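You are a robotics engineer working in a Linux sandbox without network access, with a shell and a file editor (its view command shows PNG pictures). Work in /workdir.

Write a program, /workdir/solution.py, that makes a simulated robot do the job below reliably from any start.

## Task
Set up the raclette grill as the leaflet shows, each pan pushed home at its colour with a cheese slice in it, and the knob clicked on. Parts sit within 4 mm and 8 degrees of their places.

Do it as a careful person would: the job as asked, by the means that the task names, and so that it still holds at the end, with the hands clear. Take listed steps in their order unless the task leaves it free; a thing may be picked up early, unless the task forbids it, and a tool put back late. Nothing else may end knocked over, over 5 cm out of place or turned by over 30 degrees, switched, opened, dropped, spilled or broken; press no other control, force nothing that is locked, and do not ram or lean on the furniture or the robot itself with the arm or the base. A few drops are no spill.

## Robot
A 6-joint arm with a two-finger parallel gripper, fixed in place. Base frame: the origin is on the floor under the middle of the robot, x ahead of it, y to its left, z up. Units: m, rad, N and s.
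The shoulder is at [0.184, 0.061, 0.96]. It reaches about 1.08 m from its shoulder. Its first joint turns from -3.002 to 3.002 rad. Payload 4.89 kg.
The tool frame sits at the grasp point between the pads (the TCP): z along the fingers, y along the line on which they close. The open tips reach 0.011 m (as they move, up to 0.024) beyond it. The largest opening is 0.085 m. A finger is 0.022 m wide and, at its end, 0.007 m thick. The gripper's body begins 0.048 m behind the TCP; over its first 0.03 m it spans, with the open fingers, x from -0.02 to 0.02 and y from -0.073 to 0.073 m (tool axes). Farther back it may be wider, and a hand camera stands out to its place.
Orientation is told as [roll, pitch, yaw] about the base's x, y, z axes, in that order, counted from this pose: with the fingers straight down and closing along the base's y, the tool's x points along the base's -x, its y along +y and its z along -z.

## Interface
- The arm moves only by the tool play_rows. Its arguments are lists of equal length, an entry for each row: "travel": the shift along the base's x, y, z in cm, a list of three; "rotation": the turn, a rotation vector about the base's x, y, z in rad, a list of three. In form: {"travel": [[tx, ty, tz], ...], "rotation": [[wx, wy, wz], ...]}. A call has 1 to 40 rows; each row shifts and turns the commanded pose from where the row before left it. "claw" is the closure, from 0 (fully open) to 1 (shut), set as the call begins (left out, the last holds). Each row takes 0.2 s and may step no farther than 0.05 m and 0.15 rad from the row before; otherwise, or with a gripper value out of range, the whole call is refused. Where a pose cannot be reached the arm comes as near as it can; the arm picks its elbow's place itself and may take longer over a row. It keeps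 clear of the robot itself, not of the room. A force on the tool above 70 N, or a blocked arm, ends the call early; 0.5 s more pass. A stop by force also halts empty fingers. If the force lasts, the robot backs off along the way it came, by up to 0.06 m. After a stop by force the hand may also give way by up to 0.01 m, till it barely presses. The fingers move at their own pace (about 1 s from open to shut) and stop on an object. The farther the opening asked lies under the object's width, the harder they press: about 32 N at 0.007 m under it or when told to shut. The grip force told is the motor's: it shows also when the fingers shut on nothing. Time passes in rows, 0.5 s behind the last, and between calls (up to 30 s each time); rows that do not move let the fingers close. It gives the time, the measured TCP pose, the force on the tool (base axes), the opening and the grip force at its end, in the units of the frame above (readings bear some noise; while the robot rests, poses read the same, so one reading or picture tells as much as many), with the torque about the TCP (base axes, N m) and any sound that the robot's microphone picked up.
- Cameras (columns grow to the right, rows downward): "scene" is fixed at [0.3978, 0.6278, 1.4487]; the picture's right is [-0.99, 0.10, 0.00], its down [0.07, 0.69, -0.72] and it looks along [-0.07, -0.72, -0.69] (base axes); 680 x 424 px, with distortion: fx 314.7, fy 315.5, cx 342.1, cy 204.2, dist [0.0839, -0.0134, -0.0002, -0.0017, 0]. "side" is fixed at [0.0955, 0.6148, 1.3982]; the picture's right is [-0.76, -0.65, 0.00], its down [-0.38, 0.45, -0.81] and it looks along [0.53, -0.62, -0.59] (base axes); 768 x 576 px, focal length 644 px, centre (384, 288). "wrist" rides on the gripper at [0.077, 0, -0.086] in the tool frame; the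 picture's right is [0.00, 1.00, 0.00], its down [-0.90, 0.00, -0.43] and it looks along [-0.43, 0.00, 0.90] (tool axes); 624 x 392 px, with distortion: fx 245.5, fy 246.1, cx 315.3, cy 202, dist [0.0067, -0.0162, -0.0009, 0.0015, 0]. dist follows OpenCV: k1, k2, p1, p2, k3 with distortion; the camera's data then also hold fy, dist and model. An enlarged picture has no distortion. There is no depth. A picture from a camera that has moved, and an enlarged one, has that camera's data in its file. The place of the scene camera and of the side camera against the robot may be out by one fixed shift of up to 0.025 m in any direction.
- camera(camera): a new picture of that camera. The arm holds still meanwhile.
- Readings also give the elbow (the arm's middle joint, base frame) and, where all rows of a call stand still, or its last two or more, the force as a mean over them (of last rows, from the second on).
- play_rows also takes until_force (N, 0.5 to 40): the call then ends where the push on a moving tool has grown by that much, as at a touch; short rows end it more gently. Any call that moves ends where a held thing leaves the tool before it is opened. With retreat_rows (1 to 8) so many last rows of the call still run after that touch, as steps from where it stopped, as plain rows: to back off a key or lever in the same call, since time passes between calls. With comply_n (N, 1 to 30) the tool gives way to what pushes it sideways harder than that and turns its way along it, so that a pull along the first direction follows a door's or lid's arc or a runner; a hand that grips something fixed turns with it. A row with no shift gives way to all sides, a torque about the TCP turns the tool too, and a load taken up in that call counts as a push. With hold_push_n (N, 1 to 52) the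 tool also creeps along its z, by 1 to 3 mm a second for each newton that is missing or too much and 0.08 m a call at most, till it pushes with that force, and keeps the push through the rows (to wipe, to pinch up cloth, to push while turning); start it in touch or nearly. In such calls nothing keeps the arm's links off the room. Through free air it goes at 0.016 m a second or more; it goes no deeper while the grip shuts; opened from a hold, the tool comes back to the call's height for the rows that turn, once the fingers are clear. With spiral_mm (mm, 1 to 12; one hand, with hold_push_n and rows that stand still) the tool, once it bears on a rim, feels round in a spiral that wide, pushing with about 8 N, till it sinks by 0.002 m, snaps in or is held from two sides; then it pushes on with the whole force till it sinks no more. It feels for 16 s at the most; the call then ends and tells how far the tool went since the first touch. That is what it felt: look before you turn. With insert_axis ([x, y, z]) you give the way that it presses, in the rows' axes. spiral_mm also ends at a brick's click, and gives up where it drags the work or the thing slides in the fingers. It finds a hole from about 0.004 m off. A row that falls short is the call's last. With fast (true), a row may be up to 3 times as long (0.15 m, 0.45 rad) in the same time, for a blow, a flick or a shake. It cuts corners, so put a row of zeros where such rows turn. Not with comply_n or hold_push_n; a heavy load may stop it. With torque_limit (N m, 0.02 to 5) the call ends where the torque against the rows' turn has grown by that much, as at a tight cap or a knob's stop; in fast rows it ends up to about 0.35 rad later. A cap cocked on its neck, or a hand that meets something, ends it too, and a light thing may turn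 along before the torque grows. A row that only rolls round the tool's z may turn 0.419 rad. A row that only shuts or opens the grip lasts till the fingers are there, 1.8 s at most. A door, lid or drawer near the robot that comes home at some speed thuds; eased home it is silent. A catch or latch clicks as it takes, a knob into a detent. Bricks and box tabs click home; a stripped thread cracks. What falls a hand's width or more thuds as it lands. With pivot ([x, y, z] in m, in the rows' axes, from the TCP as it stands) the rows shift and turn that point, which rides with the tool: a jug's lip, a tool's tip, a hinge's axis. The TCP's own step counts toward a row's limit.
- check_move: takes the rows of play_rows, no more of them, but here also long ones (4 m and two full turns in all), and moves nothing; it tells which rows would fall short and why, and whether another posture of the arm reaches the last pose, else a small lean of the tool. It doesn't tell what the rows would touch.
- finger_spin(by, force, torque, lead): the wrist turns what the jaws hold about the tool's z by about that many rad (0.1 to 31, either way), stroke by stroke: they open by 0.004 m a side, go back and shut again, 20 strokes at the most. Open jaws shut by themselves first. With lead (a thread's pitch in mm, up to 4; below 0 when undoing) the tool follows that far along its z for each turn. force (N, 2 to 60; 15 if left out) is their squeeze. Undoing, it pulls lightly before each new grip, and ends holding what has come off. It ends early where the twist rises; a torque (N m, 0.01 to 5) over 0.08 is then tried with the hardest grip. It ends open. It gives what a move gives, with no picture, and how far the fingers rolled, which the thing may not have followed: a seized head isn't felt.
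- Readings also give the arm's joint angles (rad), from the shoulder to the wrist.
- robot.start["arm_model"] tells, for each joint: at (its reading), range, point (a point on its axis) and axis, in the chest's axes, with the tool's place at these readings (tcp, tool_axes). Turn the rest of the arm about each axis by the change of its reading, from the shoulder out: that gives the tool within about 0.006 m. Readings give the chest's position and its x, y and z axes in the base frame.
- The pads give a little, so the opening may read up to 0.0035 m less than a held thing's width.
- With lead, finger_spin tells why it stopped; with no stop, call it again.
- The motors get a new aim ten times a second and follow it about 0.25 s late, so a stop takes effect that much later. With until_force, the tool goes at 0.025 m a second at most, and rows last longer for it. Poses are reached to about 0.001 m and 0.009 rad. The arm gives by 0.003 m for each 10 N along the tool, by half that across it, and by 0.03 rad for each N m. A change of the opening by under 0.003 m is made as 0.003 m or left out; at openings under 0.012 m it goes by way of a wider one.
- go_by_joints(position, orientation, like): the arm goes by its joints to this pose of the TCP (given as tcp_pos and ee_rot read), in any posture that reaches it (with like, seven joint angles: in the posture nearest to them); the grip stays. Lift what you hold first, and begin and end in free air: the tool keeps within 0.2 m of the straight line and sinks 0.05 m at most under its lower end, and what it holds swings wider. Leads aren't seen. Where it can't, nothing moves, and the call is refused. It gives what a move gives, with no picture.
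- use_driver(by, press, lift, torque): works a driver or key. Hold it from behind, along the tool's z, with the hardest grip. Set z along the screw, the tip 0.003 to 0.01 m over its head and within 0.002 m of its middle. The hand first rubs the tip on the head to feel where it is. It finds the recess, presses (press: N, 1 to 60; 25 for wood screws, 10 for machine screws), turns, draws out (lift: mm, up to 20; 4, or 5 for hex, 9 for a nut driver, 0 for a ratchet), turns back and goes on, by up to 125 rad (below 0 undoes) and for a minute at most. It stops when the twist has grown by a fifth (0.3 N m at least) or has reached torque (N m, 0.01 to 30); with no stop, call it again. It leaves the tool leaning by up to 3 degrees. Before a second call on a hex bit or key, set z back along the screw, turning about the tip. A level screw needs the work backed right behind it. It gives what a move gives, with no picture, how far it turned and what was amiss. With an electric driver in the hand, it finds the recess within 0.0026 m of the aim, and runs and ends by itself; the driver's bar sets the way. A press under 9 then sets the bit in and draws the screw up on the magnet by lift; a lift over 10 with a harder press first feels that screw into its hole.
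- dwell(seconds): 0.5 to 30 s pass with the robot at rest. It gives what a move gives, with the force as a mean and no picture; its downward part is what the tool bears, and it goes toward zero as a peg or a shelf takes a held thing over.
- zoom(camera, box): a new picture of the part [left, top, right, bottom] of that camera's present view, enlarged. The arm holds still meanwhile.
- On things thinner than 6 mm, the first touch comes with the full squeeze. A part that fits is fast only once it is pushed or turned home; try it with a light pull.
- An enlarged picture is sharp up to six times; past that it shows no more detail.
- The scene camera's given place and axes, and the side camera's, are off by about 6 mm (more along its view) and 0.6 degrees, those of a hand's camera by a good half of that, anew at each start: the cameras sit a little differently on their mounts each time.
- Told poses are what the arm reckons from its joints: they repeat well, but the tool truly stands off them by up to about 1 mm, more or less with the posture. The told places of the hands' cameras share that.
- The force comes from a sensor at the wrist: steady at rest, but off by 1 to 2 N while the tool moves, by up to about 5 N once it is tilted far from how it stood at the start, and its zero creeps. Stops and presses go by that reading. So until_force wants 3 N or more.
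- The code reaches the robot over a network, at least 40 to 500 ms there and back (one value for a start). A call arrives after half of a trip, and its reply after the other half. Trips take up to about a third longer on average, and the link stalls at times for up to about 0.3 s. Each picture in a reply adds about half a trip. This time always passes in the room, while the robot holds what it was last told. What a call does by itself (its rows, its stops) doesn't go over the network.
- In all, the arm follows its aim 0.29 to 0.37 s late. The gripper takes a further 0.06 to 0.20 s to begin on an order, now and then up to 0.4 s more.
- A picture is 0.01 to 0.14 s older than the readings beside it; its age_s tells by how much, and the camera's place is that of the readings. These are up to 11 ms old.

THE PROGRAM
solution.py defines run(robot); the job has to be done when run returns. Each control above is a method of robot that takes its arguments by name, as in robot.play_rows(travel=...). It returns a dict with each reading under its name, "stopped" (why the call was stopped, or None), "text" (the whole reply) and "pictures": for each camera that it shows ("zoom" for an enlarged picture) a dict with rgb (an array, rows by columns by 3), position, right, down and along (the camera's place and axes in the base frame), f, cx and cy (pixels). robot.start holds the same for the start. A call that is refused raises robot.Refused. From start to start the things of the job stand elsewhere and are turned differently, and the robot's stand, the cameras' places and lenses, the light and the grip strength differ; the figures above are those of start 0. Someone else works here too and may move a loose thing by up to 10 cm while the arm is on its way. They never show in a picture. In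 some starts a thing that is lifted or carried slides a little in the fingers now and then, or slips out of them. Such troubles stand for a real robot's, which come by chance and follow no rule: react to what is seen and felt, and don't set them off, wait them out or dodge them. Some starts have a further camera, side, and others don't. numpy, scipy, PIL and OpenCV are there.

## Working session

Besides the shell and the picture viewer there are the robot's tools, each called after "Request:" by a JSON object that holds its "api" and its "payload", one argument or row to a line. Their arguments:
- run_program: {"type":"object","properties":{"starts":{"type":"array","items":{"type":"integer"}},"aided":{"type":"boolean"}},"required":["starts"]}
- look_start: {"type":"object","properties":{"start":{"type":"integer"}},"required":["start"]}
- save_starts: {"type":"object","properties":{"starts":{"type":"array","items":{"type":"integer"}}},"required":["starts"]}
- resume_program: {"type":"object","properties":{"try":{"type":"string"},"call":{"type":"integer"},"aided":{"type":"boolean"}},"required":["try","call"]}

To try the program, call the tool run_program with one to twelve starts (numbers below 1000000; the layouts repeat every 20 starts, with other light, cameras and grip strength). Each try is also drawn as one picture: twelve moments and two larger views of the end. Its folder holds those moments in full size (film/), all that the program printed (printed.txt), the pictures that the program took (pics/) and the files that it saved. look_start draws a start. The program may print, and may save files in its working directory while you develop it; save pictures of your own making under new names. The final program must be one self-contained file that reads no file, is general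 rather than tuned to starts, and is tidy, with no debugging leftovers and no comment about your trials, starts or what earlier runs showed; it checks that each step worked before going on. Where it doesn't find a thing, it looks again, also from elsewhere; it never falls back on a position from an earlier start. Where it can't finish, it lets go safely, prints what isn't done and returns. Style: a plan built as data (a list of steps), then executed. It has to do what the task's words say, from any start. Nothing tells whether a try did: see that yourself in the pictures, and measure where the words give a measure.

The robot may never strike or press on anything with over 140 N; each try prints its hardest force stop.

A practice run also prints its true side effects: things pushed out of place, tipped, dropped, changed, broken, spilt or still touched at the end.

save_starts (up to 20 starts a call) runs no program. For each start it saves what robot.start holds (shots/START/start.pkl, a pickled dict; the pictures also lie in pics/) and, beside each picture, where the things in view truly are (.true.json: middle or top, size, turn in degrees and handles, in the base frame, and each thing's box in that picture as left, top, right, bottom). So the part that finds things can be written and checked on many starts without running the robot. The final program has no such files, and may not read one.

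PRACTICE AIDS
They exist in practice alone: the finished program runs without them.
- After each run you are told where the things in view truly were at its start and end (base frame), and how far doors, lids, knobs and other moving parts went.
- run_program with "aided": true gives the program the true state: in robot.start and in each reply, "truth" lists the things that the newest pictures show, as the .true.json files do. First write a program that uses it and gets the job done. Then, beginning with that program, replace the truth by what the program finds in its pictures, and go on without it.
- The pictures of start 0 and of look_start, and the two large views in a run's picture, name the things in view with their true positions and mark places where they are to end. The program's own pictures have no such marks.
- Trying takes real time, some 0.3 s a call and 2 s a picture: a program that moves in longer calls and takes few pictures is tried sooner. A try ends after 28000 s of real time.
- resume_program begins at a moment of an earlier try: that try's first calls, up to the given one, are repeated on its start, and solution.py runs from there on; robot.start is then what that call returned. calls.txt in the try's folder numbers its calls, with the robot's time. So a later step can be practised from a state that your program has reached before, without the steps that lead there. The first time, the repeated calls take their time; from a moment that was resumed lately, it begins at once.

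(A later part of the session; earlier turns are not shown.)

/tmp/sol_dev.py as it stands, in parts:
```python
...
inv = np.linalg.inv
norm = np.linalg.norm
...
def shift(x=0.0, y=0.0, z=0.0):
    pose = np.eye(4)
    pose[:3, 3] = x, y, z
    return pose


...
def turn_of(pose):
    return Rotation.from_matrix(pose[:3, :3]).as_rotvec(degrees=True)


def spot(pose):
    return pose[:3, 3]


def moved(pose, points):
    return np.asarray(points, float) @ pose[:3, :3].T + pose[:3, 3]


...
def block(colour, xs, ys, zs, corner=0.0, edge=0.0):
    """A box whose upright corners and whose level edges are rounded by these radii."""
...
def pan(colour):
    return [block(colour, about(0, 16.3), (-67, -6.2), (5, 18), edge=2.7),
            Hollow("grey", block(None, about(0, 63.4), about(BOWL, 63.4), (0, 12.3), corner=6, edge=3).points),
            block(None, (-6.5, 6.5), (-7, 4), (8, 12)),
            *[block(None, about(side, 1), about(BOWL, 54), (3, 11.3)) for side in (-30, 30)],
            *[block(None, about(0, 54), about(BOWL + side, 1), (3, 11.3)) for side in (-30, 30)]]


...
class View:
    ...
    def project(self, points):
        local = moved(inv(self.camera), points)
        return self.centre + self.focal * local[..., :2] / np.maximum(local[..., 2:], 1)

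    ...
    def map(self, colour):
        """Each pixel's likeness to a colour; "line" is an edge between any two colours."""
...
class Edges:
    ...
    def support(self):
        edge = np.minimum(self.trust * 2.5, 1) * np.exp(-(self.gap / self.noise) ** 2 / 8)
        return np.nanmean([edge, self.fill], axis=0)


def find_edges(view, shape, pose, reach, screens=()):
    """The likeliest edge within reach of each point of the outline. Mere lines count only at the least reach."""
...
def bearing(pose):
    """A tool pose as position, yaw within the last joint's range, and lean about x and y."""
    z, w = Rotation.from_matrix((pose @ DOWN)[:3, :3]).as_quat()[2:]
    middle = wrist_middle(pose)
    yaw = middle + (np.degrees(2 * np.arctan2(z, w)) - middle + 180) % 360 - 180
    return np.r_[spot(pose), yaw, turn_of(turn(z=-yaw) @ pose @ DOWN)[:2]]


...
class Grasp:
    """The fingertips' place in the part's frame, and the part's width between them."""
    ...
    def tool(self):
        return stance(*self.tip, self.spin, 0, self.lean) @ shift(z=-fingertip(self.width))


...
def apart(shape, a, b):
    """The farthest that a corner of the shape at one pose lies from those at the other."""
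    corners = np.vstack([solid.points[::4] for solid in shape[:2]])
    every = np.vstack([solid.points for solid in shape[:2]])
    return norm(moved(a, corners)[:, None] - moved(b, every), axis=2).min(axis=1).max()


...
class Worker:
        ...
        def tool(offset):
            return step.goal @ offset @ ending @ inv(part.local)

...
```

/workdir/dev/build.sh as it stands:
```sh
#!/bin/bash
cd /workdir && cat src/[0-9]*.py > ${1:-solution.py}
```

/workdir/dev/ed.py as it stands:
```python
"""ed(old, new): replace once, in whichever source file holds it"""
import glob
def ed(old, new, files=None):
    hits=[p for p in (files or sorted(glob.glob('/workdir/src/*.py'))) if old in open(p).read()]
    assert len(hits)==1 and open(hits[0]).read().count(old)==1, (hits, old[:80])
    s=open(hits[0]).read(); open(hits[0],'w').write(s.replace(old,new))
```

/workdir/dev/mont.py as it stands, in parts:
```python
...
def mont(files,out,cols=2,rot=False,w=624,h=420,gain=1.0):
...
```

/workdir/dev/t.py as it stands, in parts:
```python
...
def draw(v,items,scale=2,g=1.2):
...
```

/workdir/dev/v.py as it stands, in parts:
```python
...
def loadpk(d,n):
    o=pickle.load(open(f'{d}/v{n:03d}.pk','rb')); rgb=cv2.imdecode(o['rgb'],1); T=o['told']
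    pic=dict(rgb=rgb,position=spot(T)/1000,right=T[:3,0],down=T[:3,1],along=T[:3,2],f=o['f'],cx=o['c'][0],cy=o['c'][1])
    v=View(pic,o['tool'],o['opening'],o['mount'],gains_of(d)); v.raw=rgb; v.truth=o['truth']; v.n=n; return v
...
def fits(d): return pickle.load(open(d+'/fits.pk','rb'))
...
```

```bash
cd /workdir; cat src/10_geometry.py; cat /tmp/b.py; ls dev; ls | head -50
```

```text
"""Sets up the raclette grill as its leaflet shows.

Every part is found by fitting its outline in pictures of the wrist camera, looked at again in
the fingers, eased into its place under a force guard, and checked there by picture.
Lengths are in mm and angles in degrees; a pose is a 4 x 4 matrix.
"""
import copy
import itertools
from contextlib import suppress
from dataclasses import dataclass
from functools import lru_cache

import cv2
import numpy as np
from scipy.spatial import ConvexHull
from scipy.spatial.transform import Rotation

inv = np.linalg.inv
norm = np.linalg.norm


# ---------------------------------------------------------------- poses and solids

def shift(x=0.0, y=0.0, z=0.0):
    pose = np.eye(4)
    pose[:3, 3] = x, y, z
    return pose


def turn(x=0.0, y=0.0, z=0.0):
    """The turn by the rotation vector (x, y, z)."""
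    pose = np.eye(4)
    pose[:3, :3] = Rotation.from_rotvec([x, y, z], degrees=True).as_matrix()
    return pose


def turn_of(pose):
    return Rotation.from_matrix(pose[:3, :3]).as_rotvec(degrees=True)


def spot(pose):
    return pose[:3, 3]


def moved(pose, points):
    return np.asarray(points, float) @ pose[:3, :3].T + pose[:3, 3]


def heading(pose):
    return np.degrees(np.arctan2(pose[1, 0], pose[0, 0]))


def slant(direction):
    """The angle between a unit vector and straight up."""
    return np.degrees(np.arccos(np.clip(direction[2], -1, 1)))


class Solid:
    """A convex piece of one colour (None: it only hides and obstructs)."""

    def __init__(self, colour, points):
        hull = ConvexHull(points)
        self.colour = colour
        self.points = hull.points[hull.vertices]
        self.planes = np.unique(hull.equations.round(5), axis=0)
        self.middle = (self.points.min(0) + self.points.max(0)) / 2
        self.radius = norm(self.points - self.middle, axis=1).max()

    def at(self, pose):
        solid = copy.copy(self)
        solid.points, solid.middle = moved(pose, self.points), moved(pose, self.middle)
        solid.planes = self.planes @ inv(pose)
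        return solid

    def distance(self, points):
        """A lower bound of each point's distance, negative inside."""
        return (points @ self.planes[:, :3].T + self.planes[:, 3]).max(axis=1)

    def gap(self, other):
        """A lower bound of the gap to another solid, negative where they overlap."""
        return max((b.points @ a.planes[:, :3].T + a.planes[:, 3]).min(axis=0).max()
                   for a, b in ((self, other), (other, self)))

    def hides(self, eye, points, margin, beyond=1.0):
        """Whether the sight lines from eye to points pass through the solid grown by margin."""
        start = self.planes[:, :3] @ eye + self.planes[:, 3] - margin
        rate = (points - eye) @ self.planes[:, :3].T
        crossing = -start / np.where(rate == 0, 1e-9, rate)
        enter = np.where(rate < 0, crossing, 0).max(axis=1)
        leave = np.where(rate >= 0, crossing, beyond).min(axis=1)
        return enter < leave


class Hollow(Solid):
    """The outside of a vessel: it has an outline, but hides nothing by itself."""

    def hides(self, eye, points, margin, beyond=1.0):
        return np.zeros(len(points), bool)


def block(colour, xs, ys, zs, corner=0.0, edge=0.0):
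    """A box whose upright corners and whose level edges are rounded by these radii."""
    corner = max(corner, edge)
    arc = np.radians(np.linspace(0, 90, 7 if corner > 8 else 3))
    points = []
    for lean in np.radians([0, 45, 90] if edge else [0]):
        reach, rise = corner - edge * (1 - np.cos(lean)), edge * (1 - np.sin(lean))
        for i, j, z in itertools.product((0, 1), (0, 1), (zs[0] + rise, zs[1] - rise)):
            points += [(xs[i] + (2 * i - 1) * (reach * np.cos(a) - corner),
                        ys[j] + (2 * j - 1) * (reach * np.sin(a) - corner), z) for a in arc]
    return Solid(colour, np.array(points))


def lathed(*profile):
    """Points on circles about the z axis, one for each (radius, z)."""
    return np.array([(radius * np.cos(a), radius * np.sin(a), z)
                     for a in np.radians(range(0, 360, 12)) for radius, z in profile])


def about(middle, size):
    return middle - size / 2, middle + size / 2


def clear(body, poses, obstacles, margin):
    """Whether the body keeps the margin from all obstacles at each of the poses."""
    middles, radii = np.array([o.middle for o in obstacles]), np.array([o.radius for o in obstacles])
    for pose, solid in itertools.product(poses, body):
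        solid = solid.at(pose)
        near = np.flatnonzero(norm(middles - solid.middle, axis=1) < radii + solid.radius + margin)
        if any(solid.gap(obstacles[i]) < margin for i in near):
            return False
    return True


from v import *
from multiprocessing import Pool
class A: pass
def pads(tool):
    y=tool[:3,1]; x=np.cross(y,(0,0,1)); x/=norm(x); F=tool@shift(z=12); F[:3,:3]=np.c_[x,y,np.cross(x,y)]; return F
def one(a):
    d,n=a; v=loadpk(d,n)
    if abs(v.opening-16)>1: return None
    P=v.tool@inv(Grasp((0,-55,5),90,14,16).tool)
    t=min([t for t in v.truth if t['name'].endswith('raclette pan')],key=lambda t:norm(1000*np.array(t['centre'])-spot(P)),default=None)
    if t is None or abs(bearing(v.tool)[5]-14)>2: return None
    k=pan_kind(t['name'].split()[0]); sc=Scene(A()); sc.screens=lambda p: []; p=Part('s',k); p.set(P)
    s0=fit([v],k.shape,P,np.array(SLID[0]),pads(v.tool),(),(),10)[1]
    ok=sc.refit(p,[v],*SLID,frame=pads(v.tool),credit=10); s=fit([v],k.shape,p.pose,np.array(SLID[0]),pads(v.tool),(),(),10)[1]
    c=1000*np.array(t['centre']); e=(moved(p.pose,(0,0,9))-c)@p.pose[:3,:3]
    return f"{d.split('start')[1]}:{n} {s0:.2f}>{s:.2f}{'' if ok else ' FAIL'} y{e[1]:.1f} z{e[2]:.1f} t{slant(p.pose[:3,2]):.0f}/{t['tilt']}"
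if __name__=='__main__':
    J=[(d,f['v'][0]) for d in sorted(glob.glob('/workdir/runs/020*')) for f in fits(d) if f['who']=='put' and f['name']=='grill']
    with Pool(2) as P: print(' | '.join(r for r in P.map(one,J,4) if r))
ba.py
base.py
bs.py
build.sh
col.py
colours.dat
devbuild.sh
dims.dat
dims.py
dims_state.dat
ed.py
fin.py
geo.py
hooks.py
l.sh
lab.py
labels.py
m1.py
m2.py
m3.py
mont.py
off.py
palette.py
rect.py
rough.py
rough_lib.py
st.py
summ.py
t.py
train.py
v.py
x.py
x2.py
x3.py
x_cal.py
dev
pics
runs
shots
solution.py
src
start0
tools_view.py
v
```

```bash
cd /workdir/dev; cat v.py; export OMP_NUM_THREADS=1; PYTHONPATH=$PYTHONPATH:/workdir/dev timeout 500 python /tmp/b.py
```

```text
from t import *
@lru_cache
def gains_of(d): return white_balance(cv2.imdecode(pickle.load(open(f'{d}/v001.pk','rb'))['rgb'],1))
def loadpk(d,n):
    o=pickle.load(open(f'{d}/v{n:03d}.pk','rb')); rgb=cv2.imdecode(o['rgb'],1); T=o['told']
    pic=dict(rgb=rgb,position=spot(T)/1000,right=T[:3,0],down=T[:3,1],along=T[:3,2],f=o['f'],cx=o['c'][0],cy=o['c'][1])
    v=View(pic,o['tool'],o['opening'],o['mount'],gains_of(d)); v.raw=rgb; v.truth=o['truth']; v.n=n; return v
SH=dict(grill=GRILL,ribbed=RIBBED,pancake=PANCAKE,slice=SLICE,knob=KNOB,scraper=SCRAPER,tray=TRAY,**{c:pan(c) for c in PAN_COLOURS})
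def fits(d): return pickle.load(open(d+'/fits.pk','rb'))
def scr(f): return [([(Hollow if h and h[0] else Solid)(c,p) for c,p,*h in sh],P) for sh,P in f['screens']]
def rundir(a): return f'/workdir/runs/{a}'
if __name__=='__main__':
    d=rundir(sys.argv[1]); F=fits(d); ims=[]
    for a in sys.argv[2:]:
        n=int(a); v=loadpk(d,n); im=draw(v,[],1); txt=a
        for f in F:
            if n in f['v']:
                e=find_edges(v,SH[f['name']],f['pose'],1,[v.hand,*scr(f)]); txt+=f" {f['name']} {f['sup']:.2f}"
                for p,s in zip(v.project(e.points),e.support()): cv2.circle(im,tuple(np.int32(p*16)),24,(0,int(255*s),int(255*(1-s))),-1,cv2.LINE_AA,4)
        cv2.putText(im,txt,(4,16),0,0.55,(255,0,255),2); ims.append(im)
    mont(ims,'/workdir/v/a.png',min(3,len(ims)),w=520,h=325)
1:24 0.65>0.76 y1.4 z-0.1 t0/0 | 1:35 0.58>0.67 y0.6 z-0.8 t1/0 | 1:46 0.66>0.69 y1.1 z-0.1 t0/1 | 1:57 0.52>0.63 y0.8 z0.2 t0/0 | 10:24 0.74>0.79 y0.2 z-0.1 t0/0 | 10:47 0.71>0.72 y0.1 z0.6 t0/0 | 10:58 0.72>0.71 y0.5 z-0.0 t0/0 | 10:69 0.64>0.68 y0.1 z0.1 t1/1 | 12:24 0.67>0.69 y0.2 z-0.4 t1/0 | 12:35 0.50>0.66 y0.6 z-1.6 t2/1 | 12:56 0.48>0.56 y0.1 z0.0 t0/1 | 12:67 0.55>0.67 y0.9 z-0.7 t0/0 | 13:24 0.63>0.81 y-0.7 z-1.5 t3/0 | 13:35 0.56>0.82 y-0.7 z-1.6 t4/0 | 13:52 0.54>0.58 y0.3 z6.6 t0/6 | 13:63 0.61>0.76 y-0.4 z-1.5 t3/1 | 14:24 0.59>0.66 y0.8 z-0.1 t1/0 | 14:35 0.56>0.57 y0.3 z0.0 t0/0 | 14:63 0.41>0.53 y0.6 z0.5 t0/0 | 14:74 0.55>0.59 y0.9 z0.0 t0/0 | 16:45 0.56>0.66 y0.5 z0.5 t0/0 | 16:56 0.47>0.52 y0.4 z5.9 t0/6 | 16:67 0.36>0.58 y-1.2 z-0.7 t3/0 | 16:78 0.51>0.64 y0.5 z0.0 t0/0 | 17:24 0.54>0.57 y-0.2 z2.7 t0/3 | 17:35 0.60>0.61 y0.3 z-0.4 t1/0 | 17:46 0.54>0.60 y0.9 z-1.4 t0/0 | 17:57 0.54>0.55 y-0.1 z3.9 t0/3 | 19:24 0.75>0.79 y0.7 z-0.8 t1/0 | 19:35 0.38>0.73 y0.6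 z-0.9 t0/0 | 19:52 0.69>0.73 y0.5 z0.8 t1/1 | 19:63 0.53>0.63 y1.2 z-0.3 t0/0 | 2:24 0.46>0.74 y-0.8 z0.4 t0/0 | 2:35 0.56>0.81 y0.1 z0.3 t0/1 | 2:82 0.59>0.76 y-0.1 z0.5 t0/0 | 2:93 0.56>0.77 y-0.2 z0.7 t0/0 | 2:99 0.69>0.75 y0.1 z0.7 t0/0 | 3:24 0.66>0.69 y0.0 z0.8 t1/0 | 3:35 0.58>0.65 y-0.0 z0.7 t0/0 | 3:46 0.57>0.59 y0.3 z0.1 t0/1 | 3:57 0.55>0.63 y0.3 z0.6 t0/0 | 5:34 0.34>0.61 y0.1 z20.1 t0/14 | 5:35 0.33>0.61 y-0.2 z20.3 t0/14 | 5:36 0.34>0.59 y0.7 z21.0 t0/14 | 5:37 0.34>0.61 y0.3 z20.4 t0/14 | 5:38 0.35>0.60 y0.6 z21.2 t0/15 | 5:39 0.36>0.59 y0.4 z20.9 t0/15 | 5:45 0.63>0.71 y0.0 z0.3 t0/1 | 5:72 0.47>0.52 y0.5 z4.4 t0/4 | 5:73 0.48>0.53 y1.3 z5.0 t0/5 | 5:74 0.48>0.52 y1.2 z5.2 t0/5 | 5:75 0.46>0.52 y1.5 z5.2 t0/5 | 5:76 0.48>0.52 y0.6 z4.9 t0/5 | 5:77 0.48>0.53 y0.9 z4.4 t0/4 | 5:83 0.52>0.60 y-0.0 z-1.3 t1/0 | 5:84 0.44>0.73 y2.4 z-5.1 t2/3 | 5:85 0.43>0.72 y2.0 z-5.3 t2/4 | 5:86 0.45>0.70 y1.0 z-2.9 t3/3 | 5:87 0.42>0.78 y1.8 z-3.0 t1/4 | 5:120 0.52>0.55 y-0.1 z-1.0 t0/0 | 5:121 0.46>0.50 y0.5 z-1.3 t0/0 | 5:138 0.46>0.48 y-0.5 z-0.7 t0/0 | 5:139 0.53>0.52 y-0.8 z-0.9 t0/0 | 6:24 0.59>0.79 y0.0 z0.8 t5/3 | 6:35 0.46>0.71 y0.4 z1.1 t0/0 | 6:67 0.57>0.81 y-1.1 z1.5 t10/7 | 6:78 0.53>0.69 y0.4 z-0.2 t3/0 | 6:84 0.53>0.68 y1.2 z-0.7 t1/0
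```

```bash
cd /workdir/dev; export OMP_NUM_THREADS=1; cat > /tmp/c.py <<'E'
from v import *
def pads(tool):
    y=tool[:3,1]; x=np.cross(y,(0,0,1)); x/=norm(x); F=tool@shift(z=12); F[:3,:3]=np.c_[x,y,np.cross(x,y)]; return F
ims=[]
for s,n in ((5,34),(5,45),(13,52),(13,35),(16,56),(17,57)):
    v=loadpk(f'/workdir/runs/020_start{s}',n)
    P=v.tool@inv(Grasp((0,-55,5),90,14,16).tool)
    t=min([t for t in v.truth if t['name'].endswith('raclette pan')],key=lambda t:norm(1000*np.array(t['centre'])-spot(P)))
    im=draw(v,[],1); sh=pan(t['name'].split()[0])
    e=find_edges(v,sh,P,1,[v.hand])
    for p,su in zip(v.project(e.points),e.support()): cv2.circle(im,tuple(np.int32(p*16)),24,(0,int(255*su),int(255*(1-su))),-1,cv2.LINE_AA,4)
    cv2.putText(im,f"{s}:{n} tilt {t['tilt']}",(4,16),0,0.55,(255,0,255),2); ims.append(im)
mont(ims,'/workdir/v/a.png',3,w=624,h=392)
E
PYTHONPATH=$PYTHONPATH:/workdir/dev python /tmp/c.py
```

```text
(no output)
```

View /workdir/v/a.png

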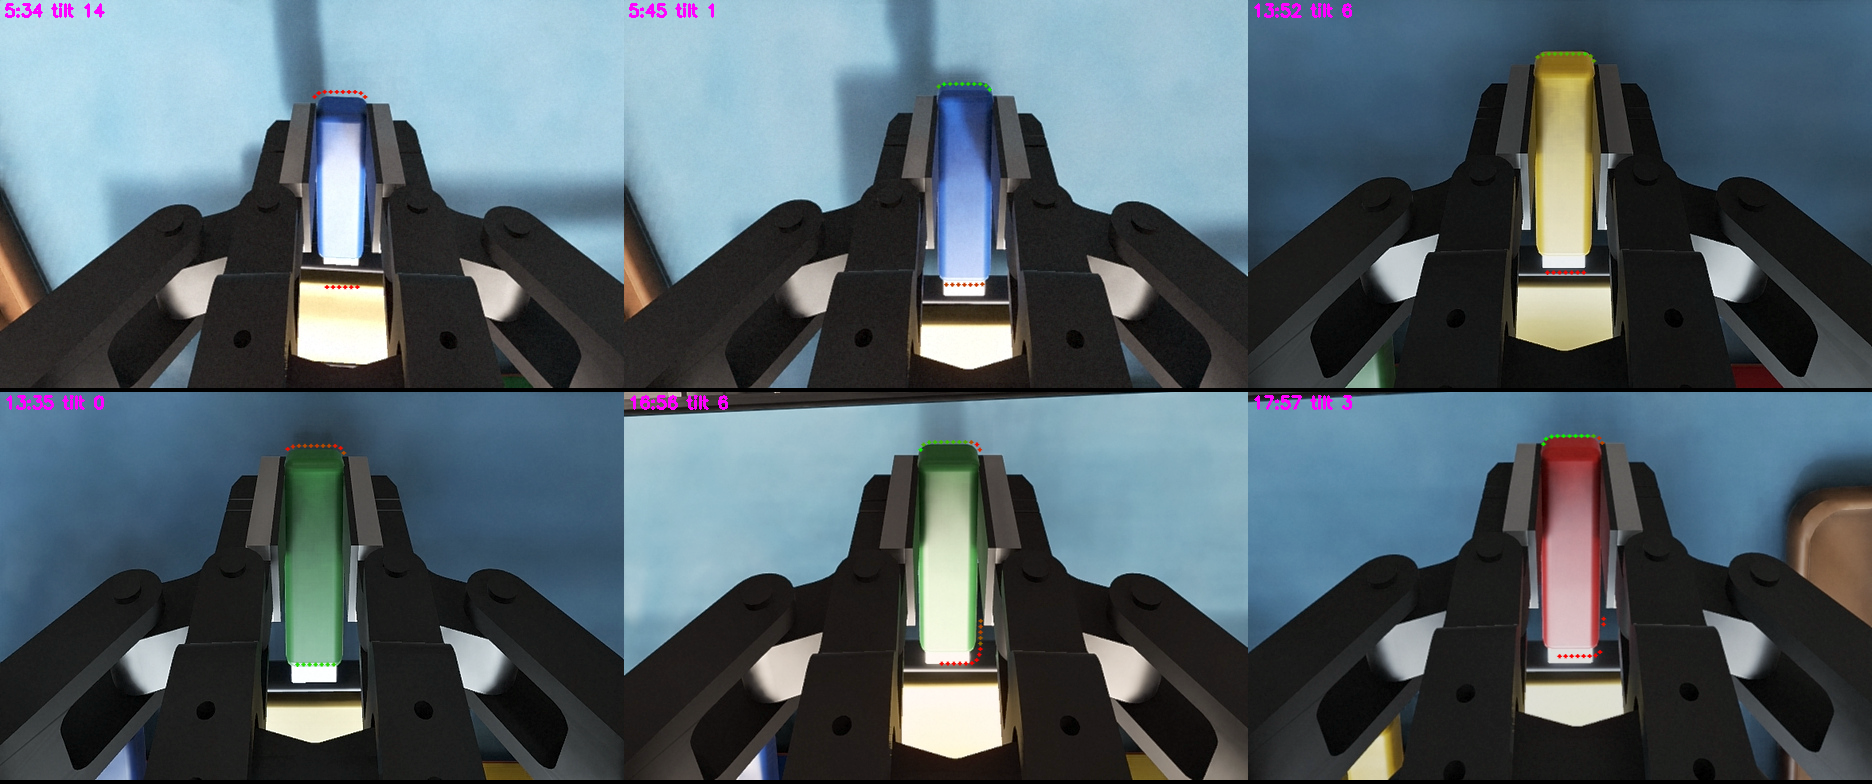

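```bash
cd /workdir/dev; export OMP_NUM_THREADS=1; cat > /tmp/c.py <<'E'
from v import *
from multiprocessing import Pool
def pads(tool):
    y=tool[:3,1]; x=np.cross(y,(0,0,1)); x/=norm(x); F=tool@shift(z=12); F[:3,:3]=np.c_[x,y,np.cross(x,y)]; return F
def one(a):
    d,n=a; v=loadpk(d,n)
    if abs(v.opening-16)>1: return None
    P=v.tool@inv(Grasp((0,-55,5),90,14,16).tool)
    t=min([t for t in v.truth if t['name'].endswith('raclette pan')],key=lambda t:norm(1000*np.array(t['centre'])-spot(P)),default=None)
    if t is None or abs(bearing(v.tool)[5]-14)>2: return None
    # true droop from centre height
    dz=moved(P,(0,0,9))[2]-1000*t['centre'][2]
    # profile along the handle's centre line: rows of strong edges
    mid=v.project(moved(P,(0,-30,18)))[0]
    prof=v.rgb[:,int(mid)-8:int(mid)+8].mean(1); lum=np.log(prof+15); g=norm(np.gradient(lum,axis=0),axis=1)
    pk=[i for i in range(2,len(g)-2) if g[i]>g[i-1] and g[i]>=g[i+1] and g[i]>0.12]
    # back-project onto z=12 plane of nominal pan
    C=inv(P)@v.camera; out=[]
    for i in pk:
        r=C[:3,:3]@np.r_[(np.array([mid,i])-v.centre)/v.focal,1]; s=(12-C[2,3])/r[2]; out.append(round(C[1,3]+s*r[1],1))
    return (t['tilt'],round(dz,1),f"{d.split('start')[1]}:{n}",[float(o) for o in out if o>-75], spot(C).round())
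if __name__=='__main__':
    J=[(d,f['v'][0]) for d in sorted(glob.glob('/workdir/runs/020*')) for f in fits(d) if f['who']=='put' and f['name']=='grill']
    with Pool(2) as P: R=sorted([r for r in P.map(one,J,4) if r],key=lambda r:r[:2])
    for r in R[::4]+R[-22::2]: print(*r)
E
PYTHONPATH=$PYTHONPATH:/workdir/dev python /tmp/c.py
```

```text
0 -1.5 19:35 [-67.0, 4.3, 6.3, 7.3, 12.5, 22.6] [  -1. -103.  133.]
0 -0.6 19:63 [-67.5, 3.7, 5.4, 6.8, 11.6, 22.5] [  -1. -103.  133.]
0 -0.5 2:24 [-74.8, -71.6, -69.7, -67.2, -1.2, 4.2, 6.2, 7.3, 9.0, 30.0] [  -2. -106.  133.]
0 -0.2 1:35 [-70.1, -67.9, -63.0, -61.9, -2.6, 2.8, 4.5, 5.9, 10.7, 32.9] [  -3. -103.  128.]
0 -0.1 14:24 [-67.8, -63.1, -62.0, 3.1, 4.8, 6.2, 10.0] [  -0. -101.  125.]
0 0.0 2:82 [-73.9, -70.6, -69.0, -67.7, -1.7, 3.6, 5.7, 6.7, 9.4, 29.9] [  -2. -106.  133.]
0 0.2 14:35 [-68.2, -63.6, -62.5, 2.1, 3.5, 5.2, 9.7] [  -0. -101.  125.]
0 0.4 17:35 [-68.7, -62.7, 2.1, 4.1, 5.1, 9.2, 21.3] [   2. -104.  134.]
0 0.8 10:47 [-74.3, -70.8, -68.9, -68.4, -62.4, 2.7, 4.7, 5.7, 9.5, 27.5] [  -3. -106.  133.]
0 1.9 6:84 [-73.3, -70.1, -69.0, -66.2, -62.6, 1.3, 2.9, 4.3, 8.7] [   1. -105.  131.]
1 0.0 2:35 [-74.1, -70.7, -69.1, -67.2, -63.9, -63.1, -1.5, 3.5, 5.5, 6.9, 8.9, 30.0] [  -2. -106.  133.]
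1 0.9 5:45 [-68.7, -66.3, 1.7, 3.2, 4.7, 12.1, 29.5] [   1. -103.  131.]
3 3.5 6:24 [-71.5, -68.3, -61.3, 0.1, 1.8, 3.1, 7.2] [   1. -105.  131.]
4 3.7 5:87 [-71.9, -70.5, -9.8, -1.9, -0.5, 1.0, 6.1, 29.5] [   1. -103.  131.]
5 5.2 5:73 [-69.0, -66.3, -64.2, -62.4, -2.7, -1.2, 0.3, 4.3, 29.5] [   1. -103.  131.]
6 7.1 13:52 [-69.0, -62.9, -61.8, -4.0, -2.3, -1.3, 2.0, 24.0] [   0. -107.  137.]
14 19.4 5:37 [-66.7, -60.8, -58.9, -11.4, -10.4, -8.9, -4.5, 25.4, 27.5] [   1. -103.  131.]
3 3.2 17:24 [-68.7, -62.4, -0.9, 1.1, 2.1, 5.2, 21.4] [   2. -104.  134.]
3 3.5 6:24 [-71.5, -68.3, -61.3, 0.1, 1.8, 3.1, 7.2] [   1. -105.  131.]
3 4.0 5:84 [-71.9, -70.5, -10.1, -2.2, -0.4, 1.0, 5.8, 29.6] [   1. -103.  131.]
4 3.7 5:87 [-71.9, -70.5, -9.8, -1.9, -0.5, 1.0, 6.1, 29.5] [   1. -103.  131.]
4 4.8 5:77 [-69.2, -64.1, -62.3, -2.5, -1.0, 0.1, 4.4, 29.6] [   1. -103.  131.]
5 5.2 5:73 [-69.0, -66.3, -64.2, -62.4, -2.7, -1.2, 0.3, 4.3, 29.5] [   1. -103.  131.]
5 5.4 5:75 [-69.2, -64.1, -62.3, -2.8, -1.0, 0.1, 4.1, 29.6] [   1. -103.  131.]
6 7.1 13:52 [-69.0, -62.9, -61.8, -4.0, -2.3, -1.3, 2.0, 24.0] [   0. -107.  137.]
14 18.9 5:34 [-66.6, -61.0, -58.8, -10.6, -9.5, -8.4, -3.9, 26.6, 28.7] [   1. -103.  131.]
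14 19.4 5:37 [-66.7, -60.8, -58.9, -11.4, -10.4, -8.9, -4.5, 25.4, 27.5] [   1. -103.  131.]
15 19.9 5:39 [-66.8, -60.7, -58.8, -11.9, -10.8, -9.7, -4.9, 24.4, 26.0] [   1. -103.  131.]
```

```bash
cd /workdir/dev; ls -t /tmp/*.py | head; cat /tmp/a.py; cat t.py | head -30; cat st.py
```

```text
/tmp/sol_dev.py
/tmp/c.py
/tmp/b.py
/tmp/a.py
/tmp/rb.py
/tmp/m.py
/tmp/c1.py
/tmp/pl.py
/tmp/lf.py
/tmp/leaf.py
"""replay the refits of run 020 with the present code"""
from v import *
from multiprocessing import Pool
class A: pass
KIND=dict(grill=GRILL_KIND,ribbed=plate_kind(RIBBED,-1),pancake=plate_kind(PANCAKE,1),slice=SLICE_KIND,knob=KNOB_KIND,scraper=SCRAPER_KIND,**{c:pan_kind(c) for c in PAN_COLOURS})
def pads(tool):
    y=tool[:3,1]; x=np.cross(y,(0,0,1)); x/=norm(x); F=tool@shift(z=12); F[:3,:3]=np.c_[x,y,np.cross(x,y)]; return F
def one(a):
    d,f=a; V=[loadpk(d,n) for n in f['v']]; k=copy.copy(KIND[f['name']]); S_=[(GRILL,p) if len(sh)==len(GRILL)-2 else (sh,p) for sh,p in scr(f)]
    sc=Scene(A()); sc.screens=lambda p: S_; p=Part('s',k); p.set(f['prior']); sp=f['spreads']; fr=f['frame']
    if f['who']=='holds':
        sp=SLID; fr=pads(V[0].tool)
        if k.soft: k.shape=cheese(V[0].opening)
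    T=[t for v in V for t in v.truth if f['name'] in t['name']]
    if not T: return None
    t=min(T,key=lambda t:norm(1000*np.array(t['centre'])-p.middle)); c=1000*np.array(t['centre'])
    def err(): 
        s=slant(p.pose[:3,2]); return round(float(norm(p.middle-c)),1), round(float(min(abs(s-t['tilt']),abs(180-s-t['tilt']))),1)
    e0=err(); ok=sc.refit(p,V,*sp,frame=fr,credit=f['credit'])
    return (f['name'] if f['name'] not in PAN_COLOURS else 'pan',f['who'],d.split('start')[1]+':'+str(f['v'][0]),ok,e0,err())
if __name__=='__main__':
    J=[(d,f) for d in sorted(glob.glob('/workdir/runs/020*')) if 'start5' not in d for f in fits(d) if f['who'] in ('holds','study') and f['name']!='grill' and f['ok'] and f['v'][0]>15]
    with Pool(2) as P: R=[r for r in P.map(one,J,4) if r]
    K={}
    for r in R:
        if r[4][1]<15 or r[0]=='slice': K.setdefault(r[:2],[]).append(r)
    for k in sorted(K):
        E=np.array([r[5] for r in K[k]]); print(*k,len(E),'med/90%',np.percentile(E[:,0],[50,90]),np.percentile(E[:,1],[50,90]),[r[2:] for r in K[k] if not r[3] or r[5][0]>2.7 or r[5][1]>3][:8])
import sys,pickle,glob,importlib.util,subprocess,numpy as np,cv2
import os; subprocess.run(['/workdir/dev/build.sh',f'/tmp/sol_{os.getpid()}.tmp']); os.replace(f'/tmp/sol_{os.getpid()}.tmp','/tmp/sol_dev.py'); sys.dont_write_bytecode=True; cv2.setNumThreads(1)
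sys.path.insert(0,'/tmp'); sys.path.insert(0,'/workdir/dev')
import sol_dev as S
from sol_dev import *
from mont import mont
np.set_printoptions(precision=2,suppress=True,linewidth=200)
def loadv(f,mount=None):
    d=pickle.load(open(f,'rb')); T=shift(*1000*np.array(d['tcp'])); T[:3,:3]=d['R']; pic=d['pic']
    if 'dist' in pic and np.any(pic['dist']):
        K=np.array([[pic['f'],0,pic['cx']],[0,pic['fy'],pic['cy']],[0,0,1]]); K2=K.copy(); K2[1,1]=pic['f']
        pic=dict(pic,rgb=cv2.undistort(pic['rgb'],K,np.array(pic['dist']),None,K2))
    v=View(pic,T,d.get('opening',0.085)*1000,np.eye(4) if mount is None else mount); v.raw=pic['rgb']; v.name=f; v.truth=d.get('truth'); return v
def draw(v,items,scale=2,g=1.2):
    im=cv2.resize((255*(v.raw[:,:,::-1]/255.)**(1/g)).astype(np.uint8),None,fx=scale,fy=scale,interpolation=cv2.INTER_CUBIC)
    for shape,T,*c in items:
        for s in shape:
            P=moved(T,s.points)
            if moved(inv(v.camera),P)[:,2].min()<5: continue
            h=cv2.convexHull(np.float32((v.project(P)+0.5)*scale-0.5))
            cv2.polylines(im,[np.int32(h*16)],True,c[0] if c else ((0,255,0) if s.colour else (255,0,255)),1,cv2.LINE_AA,4)
    return im
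def true_pose(t):
    n=t['name']; c=1000*np.array(t['centre']); T=shift(*c)@turn(z=t['yaw'])
    if 'slice' in n: return 'slice',SLICE,T@turn(x=t['tilt'])@shift(z=-4)
    T=T@shift(z=-500*t['size'][2])
    if 'grill' in n: return 'grill',GRILL,T
    if 'plate' in n: k=n.split()[0]; return k,RIBBED if k=='ribbed' else PANCAKE,T
    if 'pan' in n: return n.split()[0],pan(n.split()[0]),T
    if 'knob' in n: return 'knob',KNOB,T
"""support statistics from logs: right and wrong fits"""
import sys,glob,re,numpy as np
K={}
for f in sorted(glob.glob(f'/workdir/runs/{sys.argv[1]}*/printed.txt')):
    for l in open(f):
        m=re.match(r'\s+(fit|FAIL) (\w+) (\w+) v\[(\d+).*?sup ([\d.]+)(?:->([\d.]+)#(\d+)|\(max ([\d.]+)\))? d \[(.*?)\] \[(.*?)\] err \[(.*?)\] yaw (\S+) tilt ([\d.]+)/(\d+)',l)
        if not m: continue
        ok,who,nm,v,s0,s1,k,mx,d,r,e,yaw,t,tt=m.groups(); nm='pan' if nm in('red','yellow','green','blue') else nm
        e=np.linalg.norm([float(x) for x in e.split()]); te=abs(float(t)-float(tt)); te=min(te,abs(180-float(t)-float(tt)))
        right=e<2.8 and te<3; s=float(s1 or mx or s0)
        K.setdefault((nm,who),[]).append((ok=='fit',right,s,float(s0),f.split('/')[-2][9:]+':'+v,round(e,1),round(te)))
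for k in sorted(K):
    A=K[k]; good=sorted(a[2] for a in A if a[0] and a[1])
    print(*k,len(good),'min/10%/med',*(np.percentile(good,[0,10,50]).round(2) if good else []),'| WRONG',[(a[3],a[2],*a[4:]) for a in A if a[0] and not a[1]][:7],'| MISSED',[(a[2],a[4]) for a in A if not a[0] and a[1]][:5])
```

```bash
cd /workdir/dev; export OMP_NUM_THREADS=1; export PYTHONPATH=$PYTHONPATH:/workdir/dev; time python /tmp/a.py > /tmp/a0.txt; cut -c1-400 /tmp/a0.txt
python - <<'E'
from ed import ed
ed("""                merit = support - min(0.18, 0.03 * apart(shape, part.pose, pose))
""","""                change = inv(frame) @ pose @ inv(part.pose) @ frame
                merit = support - min(0.18, 0.03 * norm(spot(change)) + 0.007 * norm(turn_of(change)))
""")
ed("""            block(None, (-6.5, 6.5), (-7, 4), (8, 12)),
""","""            block("line", (-6.5, 6.5), (-7, 3.4), (8, 12)),
""")
ed("SLID = [(1, 0.02, 1.5, 0.02, 2, 0.02), (1, 0.02, 5, 0.02, 10, 0.02)]  # down and round between pads that close along y",
   "SLID = [(1, 0.02, down, 0.02, round_, 0.02) for down, round_ in ((1, 2), (1, 5), (5, 11))]  # between pads at +y and -y")
E
python /tmp/b.py
```

```text
knob study 11 med/90% [0.7 1. ] [0.1 0.3] []
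pan study 93 med/90% [1.  1.7] [0.  0.8] [('13:64', True, (1.7, 0.0), (1.0, 3.1)), ('2:36', True, (1.7, 0.0), (1.3, 3.3))]
pancake study 13 med/90% [0.9  1.36] [0.   0.08] []
ribbed study 24 med/90% [2.05 2.87] [0.   1.77] [('19:68', True, (3.2, 0.0), (2.9, 0.0)), ('19:72', True, (3.1, 0.0), (3.1, 0.0)), ('6:95', True, (3.4, 1.8), (2.8, 1.8)), ('6:99', True, (3.8, 1.8), (3.4, 1.8))]
scraper holds 54 med/90% [1.5  6.22] [0.4  1.46] [('12:95', True, (9.3, 0.8), (9.4, 0.7)), ('12:97', True, (9.8, 0.8), (9.9, 0.8)), ('12:109', True, (6.3, 1.7), (6.4, 1.7)), ('12:111', True, (6.6, 2.8), (7.3, 2.4)), ('17:79', True, (7.1, 0.7), (7.3, 0.2)), ('17:81', True, (7.5, 0.9), (7.8, 0.6)), ('17:93', True, (5.1, 2.7), (5.8, 2.4)), ('17:95', True, (5.1, 2.8), (5.1, 2.8))]
scraper study 43 med/90% [0.9 1.4] [0.   0.46] []
slice holds 47 med/90% [1.  1.7] [0.3  0.78] []
slice study 102 med/90% [1.   1.69] [0.  0.7] [('12:36', True, (1.8, 6.2), (0.7, 4.0)), ('14:38', True, (1.8, 23.8), (2.3, 4.0))]
1:24 0.68>0.80 y1.5 z-0.4 t1/0 | 1:35 0.61>0.72 y0.6 z-1.0 t1/0 | 1:46 0.71>0.74 y1.1 z-0.3 t1/1 | 1:57 0.58>0.73 y0.7 z-0.4 t1/0 | 10:24 0.73>0.76 y0.2 z0.2 t0/0 | 10:47 0.72>0.74 y0.1 z0.5 t0/0 | 10:58 0.75>0.75 y0.5 z-0.4 t0/0 | 10:69 0.66>0.70 y-0.2 z0.0 t1/1 | 12:24 0.67>0.72 y0.1 z-0.7 t1/0 | 12:35 0.53>0.69 y0.6 z-1.3 t1/1 | 12:56 0.53>0.60 y0.0 z-0.3 t0/1 | 12:67 0.60>0.70 y0.8 z-1.0 t0/0 | 13:24 0.71>0.79 y-0.2 z-0.5 t1/0 | 13:35 0.69>0.77 y-0.3 z-0.7 t1/0 | 13:52 0.51>0.69 y0.2 z6.4 t0/6 | 13:63 0.60>0.78 y-0.2 z-0.3 t1/1 | 14:24 0.68>0.72 y0.7 z-0.7 t1/0 | 14:35 0.65>0.66 y0.3 z0.4 t0/0 | 14:63 0.56>0.68 y0.7 z-0.5 t1/0 | 14:74 0.62>0.65 y0.9 z-0.7 t1/0 | 16:45 0.60>0.71 y0.5 z-0.2 t1/0 | 16:56 0.46>0.68 y-0.4 z-0.7 t7/6 | 16:67 0.37>0.61 y-1.0 z-0.4 t2/0 | 16:78 0.58>0.69 y0.5 z-0.5 t0/0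 | 17:24 0.50>0.68 y-0.6 z-0.7 t4/3 | 17:35 0.62>0.68 y0.2 z-0.7 t1/0 | 17:46 0.58>0.66 y0.6 z-1.1 t1/0 | 17:57 0.50>0.65 y-0.5 z-0.2 t4/3 | 19:24 0.75>0.76 y0.7 z-0.1 t1/0 | 19:35 0.42>0.74 y0.5 z-1.2 t0/0 | 19:52 0.72>0.72 y0.5 z1.7 t0/1 | 19:63 0.61>0.72 y1.2 z-0.9 t0/0 | 2:24 0.46>0.75 y-0.8 z-0.1 t1/0 | 2:35 0.61>0.77 y0.1 z-0.1 t0/1 | 2:82 0.62>0.75 y-0.1 z0.1 t0/0 | 2:93 0.58>0.76 y-0.2 z0.3 t1/0 | 2:99 0.69>0.73 y0.5 z-0.3 t0/0 | 3:24 0.65>0.72 y0.1 z0.7 t1/0 | 3:35 0.60>0.70 y-0.1 z-0.6 t1/0 | 3:46 0.60>0.64 y0.3 z-0.4 t1/1 | 3:57 0.58>0.68 y0.3 z1.0 t0/0 | 5:34 0.28>0.55 y4.1 z26.8 t8/14 | 5:35 0.27>0.58 y1.0 z25.1 t3/14 | 5:36 0.29>0.59 y1.8 z25.7 t3/14 | 5:37 0.28>0.55 y4.4 z27.2 t8/14 | 5:38 0.30>0.57 y1.6 z25.6 t2/15 | 5:39 0.29>0.55 y4.5 z27.7 t8/15 | 5:45 0.69>0.71 y0.0 z1.1 t0/1 | 5:72 0.48>0.65 y-0.0 z-1.0 t5/4 | 5:73 0.48>0.58 y1.5 z6.1 t1/5 | 5:74 0.48>0.58 y1.4 z6.3 t1/5 | 5:75 0.46>0.66 y0.8 z-0.3 t6/5 | 5:76 0.47>0.57 y0.8 z6.0 t1/5 | 5:77 0.44>0.67 y0.4 z-1.0 t5/4 | 5:83 0.55>0.62 y-0.0 z-0.7 t1/0 | 5:84 0.42>0.58 y1.4 z2.5 t1/3 | 5:85 0.45>0.64 y0.4 z-1.2 t4/4 | 5:86 0.42>0.71 y1.1 z-2.5 t2/3 | 5:87 0.40>0.81 y1.9 z-2.9 t1/4 | 5:120 0.59>0.60 y-0.1 z-0.6 t0/0 | 5:121 0.53>0.58 y0.5 z-1.3 t0/0 | 5:138 0.52>0.60 y1.3 z7.7 t9/0 | 5:139 0.59>0.59 y-0.8 z-0.6 t0/0 | 6:24 0.64>0.81 y0.9 z1.7 t2/3 | 6:35 0.55>0.76 y0.1 z1.0 t0/0 | 6:67 0.47>0.79 y-0.3 z1.2 t8/7 | 6:78 0.60>0.71 y0.7 z0.1 t1/0 | 6:84 0.59>0.73 y0.9 z0.4 t1/0
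real	3m36.699s
user	7m3.994s
sys	0m0.468s
```

```bash
cd /workdir/dev; export OMP_NUM_THREADS=1; python - <<'E'
from ed import ed
ed("""                change = inv(frame) @ pose @ inv(part.pose) @ frame
                merit = support - min(0.18, 0.03 * norm(spot(change)) + 0.007 * norm(turn_of(change)))
""","""                merit = support - min(0.18, 0.03 * apart(shape, part.pose, pose))
""")
ed("""            block("line", (-6.5, 6.5), (-7, 3.4), (8, 12)),
""","""            block(None, (-6.5, 6.5), (-7, 4), (8, 12)),
""")
ed("SLID = [(1, 0.02, down, 0.02, round_, 0.02) for down, round_ in ((1, 2), (1, 5), (5, 11))]  # between pads at +y and -y",
"SLID = [(1, 0.02, 1.5, 0.02, 2, 0.02), (1, 0.02, 5, 0.02, 10, 0.02)]  # down and round between pads that close along y")
E
cd ../runs; grep -h -B3 -A2 "fell short\|out of reach" 020*/printed.txt | cut -c1-220 | head -30; echo; for d in 020*; do echo -n "$d: "; grep -A12 "lay a slice" $d/printed.txt | grep -o "weight.*op 4[0-9.]* g [0-9.]*" | awk '{printf "%s/%s ",$4,$6}'; echo; done; cd ../dev; cat fin.py; python fin.py 020 | cut -c1-330
```

```text
    weight -0.1 op 47.5 g 1.0
    fit holds slice v[17] sup 0.92 d [-0.6  0.   1.4] [-0.  -4.1  0. ] err [ 0.  -0.3  0.2] yaw 0.1 tilt 29.1/30
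    fit put blue v[18] sup 0.88 d [-0.6  0.1 -0. ] [-0.   0.   0.2] err [-0.7 -0.5  0.2] yaw -0.2 tilt 0.0/0
      ! 167s out of reach, approached as far as the arm can: row 4 (row 4: joint 3 at its end (1 is at the shoulder); short by 0.009 m and 0.0 rad)
    fit study blue v[19, 20] sup 0.79 d [0.4 0.2 0. ] [ 0. -0.  0.] err [-0.3 -0.2  0.2] yaw -0.2 tilt 0.0/0
    fit study slice v[19, 20] sup 0.68 d [-0.7 -1.9  0. ] [ 0.  0. -1.] err [0.1 0.2 0.2] yaw 0.8 tilt 0.0/0
--
    choose 0 pick [533. 497. 800.   0.  -0. -30.] put [768. 429. 787.  89.  -0.  35.] 16
    fit fetch slice v[16] sup 0.86 d [-0.1  0.1 -0. ] [ 0.  -0.  -0.1] err [ 0.6  0.4 -0.3] yaw -0.0 tilt 90.0/90
    weight -0.3 op 47.6 g 0.7
      ! 148s out of reach, approached as far as the arm can: row 22 (row 22: joint 3 at its end (1 is at the shoulder); short by 0.007 m and 0.052 rad)
To lay a slice in the blue pan: the arm fell short.
    fit holds slice v[17] sup 0.85 d [-1.  0.  0.] [-0.  -2.7 -0. ] err [ 0.7 -0.2  0.2] yaw -0.5 tilt 29.3/30
    UNDONE [-221.1   84.7   21. ] [  0.5 -90.    0.5]

020_start1: 47.5/1.4 46.9/0.9 47.5/1.4 46.9/0.8 
020_start10: 47.5/1.0 48.8/1.3 48.4/0.8 48.4/0.8 48.1/1.0 47.5/0.7 47.5/0.6 
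020_start12: 47.6/0.7 48.1/0.8 47.6/0.7 46.8/1.2 
020_start13: 47.6/1.2 47.6/0.8 48.1/0.5 47.6/0.7 
020_start14: 47.5/1.1 47.2/0.8 47.5/1.1 47.5/1.1 
020_start16: 47.5/1.3 47.5/1.2 47.5/0.8 46.4/1.7 47.5/0.9 
020_start17: 47.7/0.7 48.0/0.3 48.0/1.3 47.7/1.0 
020_start19: 47.5/1.2 47.2/1.1 46.8/0.8 47.5/1.1 
020_start2: 47.5/1.1 47.9/1.1 48.2/0.4 48.2/0.8 48.2/0.4 46.1/0.8 47.5/0.6 
020_start3: 47.7/1.0 48.0/1.1 47.7/1.2 48.0/1.1 
020_start5: 47.6/0.7 47.6/1.5 47.6/0.6 47.6/0.3 
020_start6: 47.7/1.4 47.7/1.0 48.1/1.4 47.7/1.3 
"""true end errors in the grill frame, from the last truth seen (aided runs)"""
from v import *
def last_truth(d):
    fs=sorted(glob.glob(d+'/v*.pk')); T={}
    for f in fs[-2:]:
        for t in pickle.load(open(f,'rb'))['truth'] or []: T[(t['name'],tuple(t['centre']))]=t
    return list(T.values())
def report(T):
    g=[t for t in T if 'grill' in t['name']][0]; G=shift(*1000*np.array(g['centre']))@turn(z=g['yaw'])@shift(z=-44); o={}
    goals={'pan':[(x,-36,29) for x in LANES],'slice':[(x,-0.7,28) for x in LANES],'plate':[(-69,0,88),(69,0,88)],'scraper':[(*s,96) for s in SLOTS],'knob':[(*SHAFT,89)]}
    for t in T:
        k=t['name'].split()[-1]
        if k in goals:
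            p=moved(inv(G),1000*np.array(t['centre'])); e=min((p-q for q in goals[k]),key=norm); o.setdefault(k,[]).append((p[0],p[1],e))
    return ' '.join(k[:3]+' '+' '.join(f'({e[0]:.0f},{e[1]:.0f}'+(f',{e[2]:.0f}' if abs(e[2])>.6 else '')+')' for *_,e in sorted(v,key=lambda x:(round(x[0]/30),x[1]))) for k,v in sorted(o.items()))
if __name__=='__main__':
    for d in sorted(glob.glob(f'/workdir/runs/{sys.argv[1]}*')):
        try: print(d.split('/')[-1][4:], report(last_truth(d)).replace('-0,','0,').replace('-0)','0)'))
        except Exception as e: print(d,e)
start1 kno (0,0) pan (-1,2) (-1,1) (-1,1) (0,1) pla (-2,0) (0,1) scr (0,-2) (1,-2) (-1,-2) (1,-2) sli (0,2) (0,1) (-1,2) (1,2)
start10 kno (0,1) pan (1,0) (1,0) (1,2) (0,1) pla (-2,1) (0,1) scr (1,0) (0,-1) (0,-1) (0,-1) sli (0,0) (1,0) (1,1) (0,-1)
start12 kno (0,0) pan (2,2) (0,2) (0,1) (0,2) pla (-2,1) (2,1) scr (0,0) (0,1) (1,0) (0,0) sli (2,2) (0,2) (2,1) (0,1)
start13 kno (0,-1) pan (0,0) (-1,-1) (-1,0) (0,0) pla (-1,1) (0,0) scr (0,0) (1,0) (1,-2) (1,0) sli (0,0) (-2,-1) (0,0) (0,-1)
start14 kno (0,-1) pan (-2,2) (-2,2) (-2,2) (-1,0) pla (-2,1) (0,1) scr (1,1) (-1,0) (0,1) (2,0) sli (-1,3) (0,2) (-4,2) (0,0)
start16 kno (0,1) pan (0,2) (1,1) (-1,0) (0,2) pla (-2,1) (0,2) scr (1,-2) (1,-2) (0,-2) (0,-2) sli (1,-1) (2,1) (1,1) (1,1)
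start17 kno (0,0) pan (-1,0) (-1,1) (-1,2) (0,0) pla (-2,0) (0,2) scr (-1,-1) (-1,0) (0,-2) (0,0) sli (0,0) (0,0) (0,1) (1,0)
start19 kno (0,0) pan (0,2) (1,2) (0,2) (1,2) pla (-2,1) (0,1) scr (1,2) (0,0) (0,0) (1,0) sli (1,3) (2,2) (1,3) (2,2)
start2 kno (1,0) pan (2,0) (1,2) (1,1) (1,1) pla (-1,0) (1,1) scr (1,-1) (1,-2) (0,-2) (1,-1) sli (1,-2) (0,0) (1,0) (3,0)
start3 kno (0,0) pan (0,1) (0,2) (0,-1) (1,1) pla (-1,1) (1,1) scr (0,1) (1,1) (1,0) (1,0) sli (0,1) (0,2) (0,-1) (0,1)
start5 kno (232,120,-73) pan (-118,-275,-14) (-1,-126,20) (0,-25) (-1,-21) pla (222,0,-68) (259,-132,-68) scr (576,6,-34) (561,6,-34) (606,-75,-34) (591,-21,-34) sli (-293,-125,3) (0,-126,20) (1,-125,20) (-3,-26) (-4,-19)
start6 kno (0,0) pan (0,1) (0,0) (0,1) (0,1) pla (-1,1) (0,1) scr (0,1) (0,2,54) (-1,0) (1,0) (-1,0) sli (1,1) (1,0) (2,1) (1,1)
```

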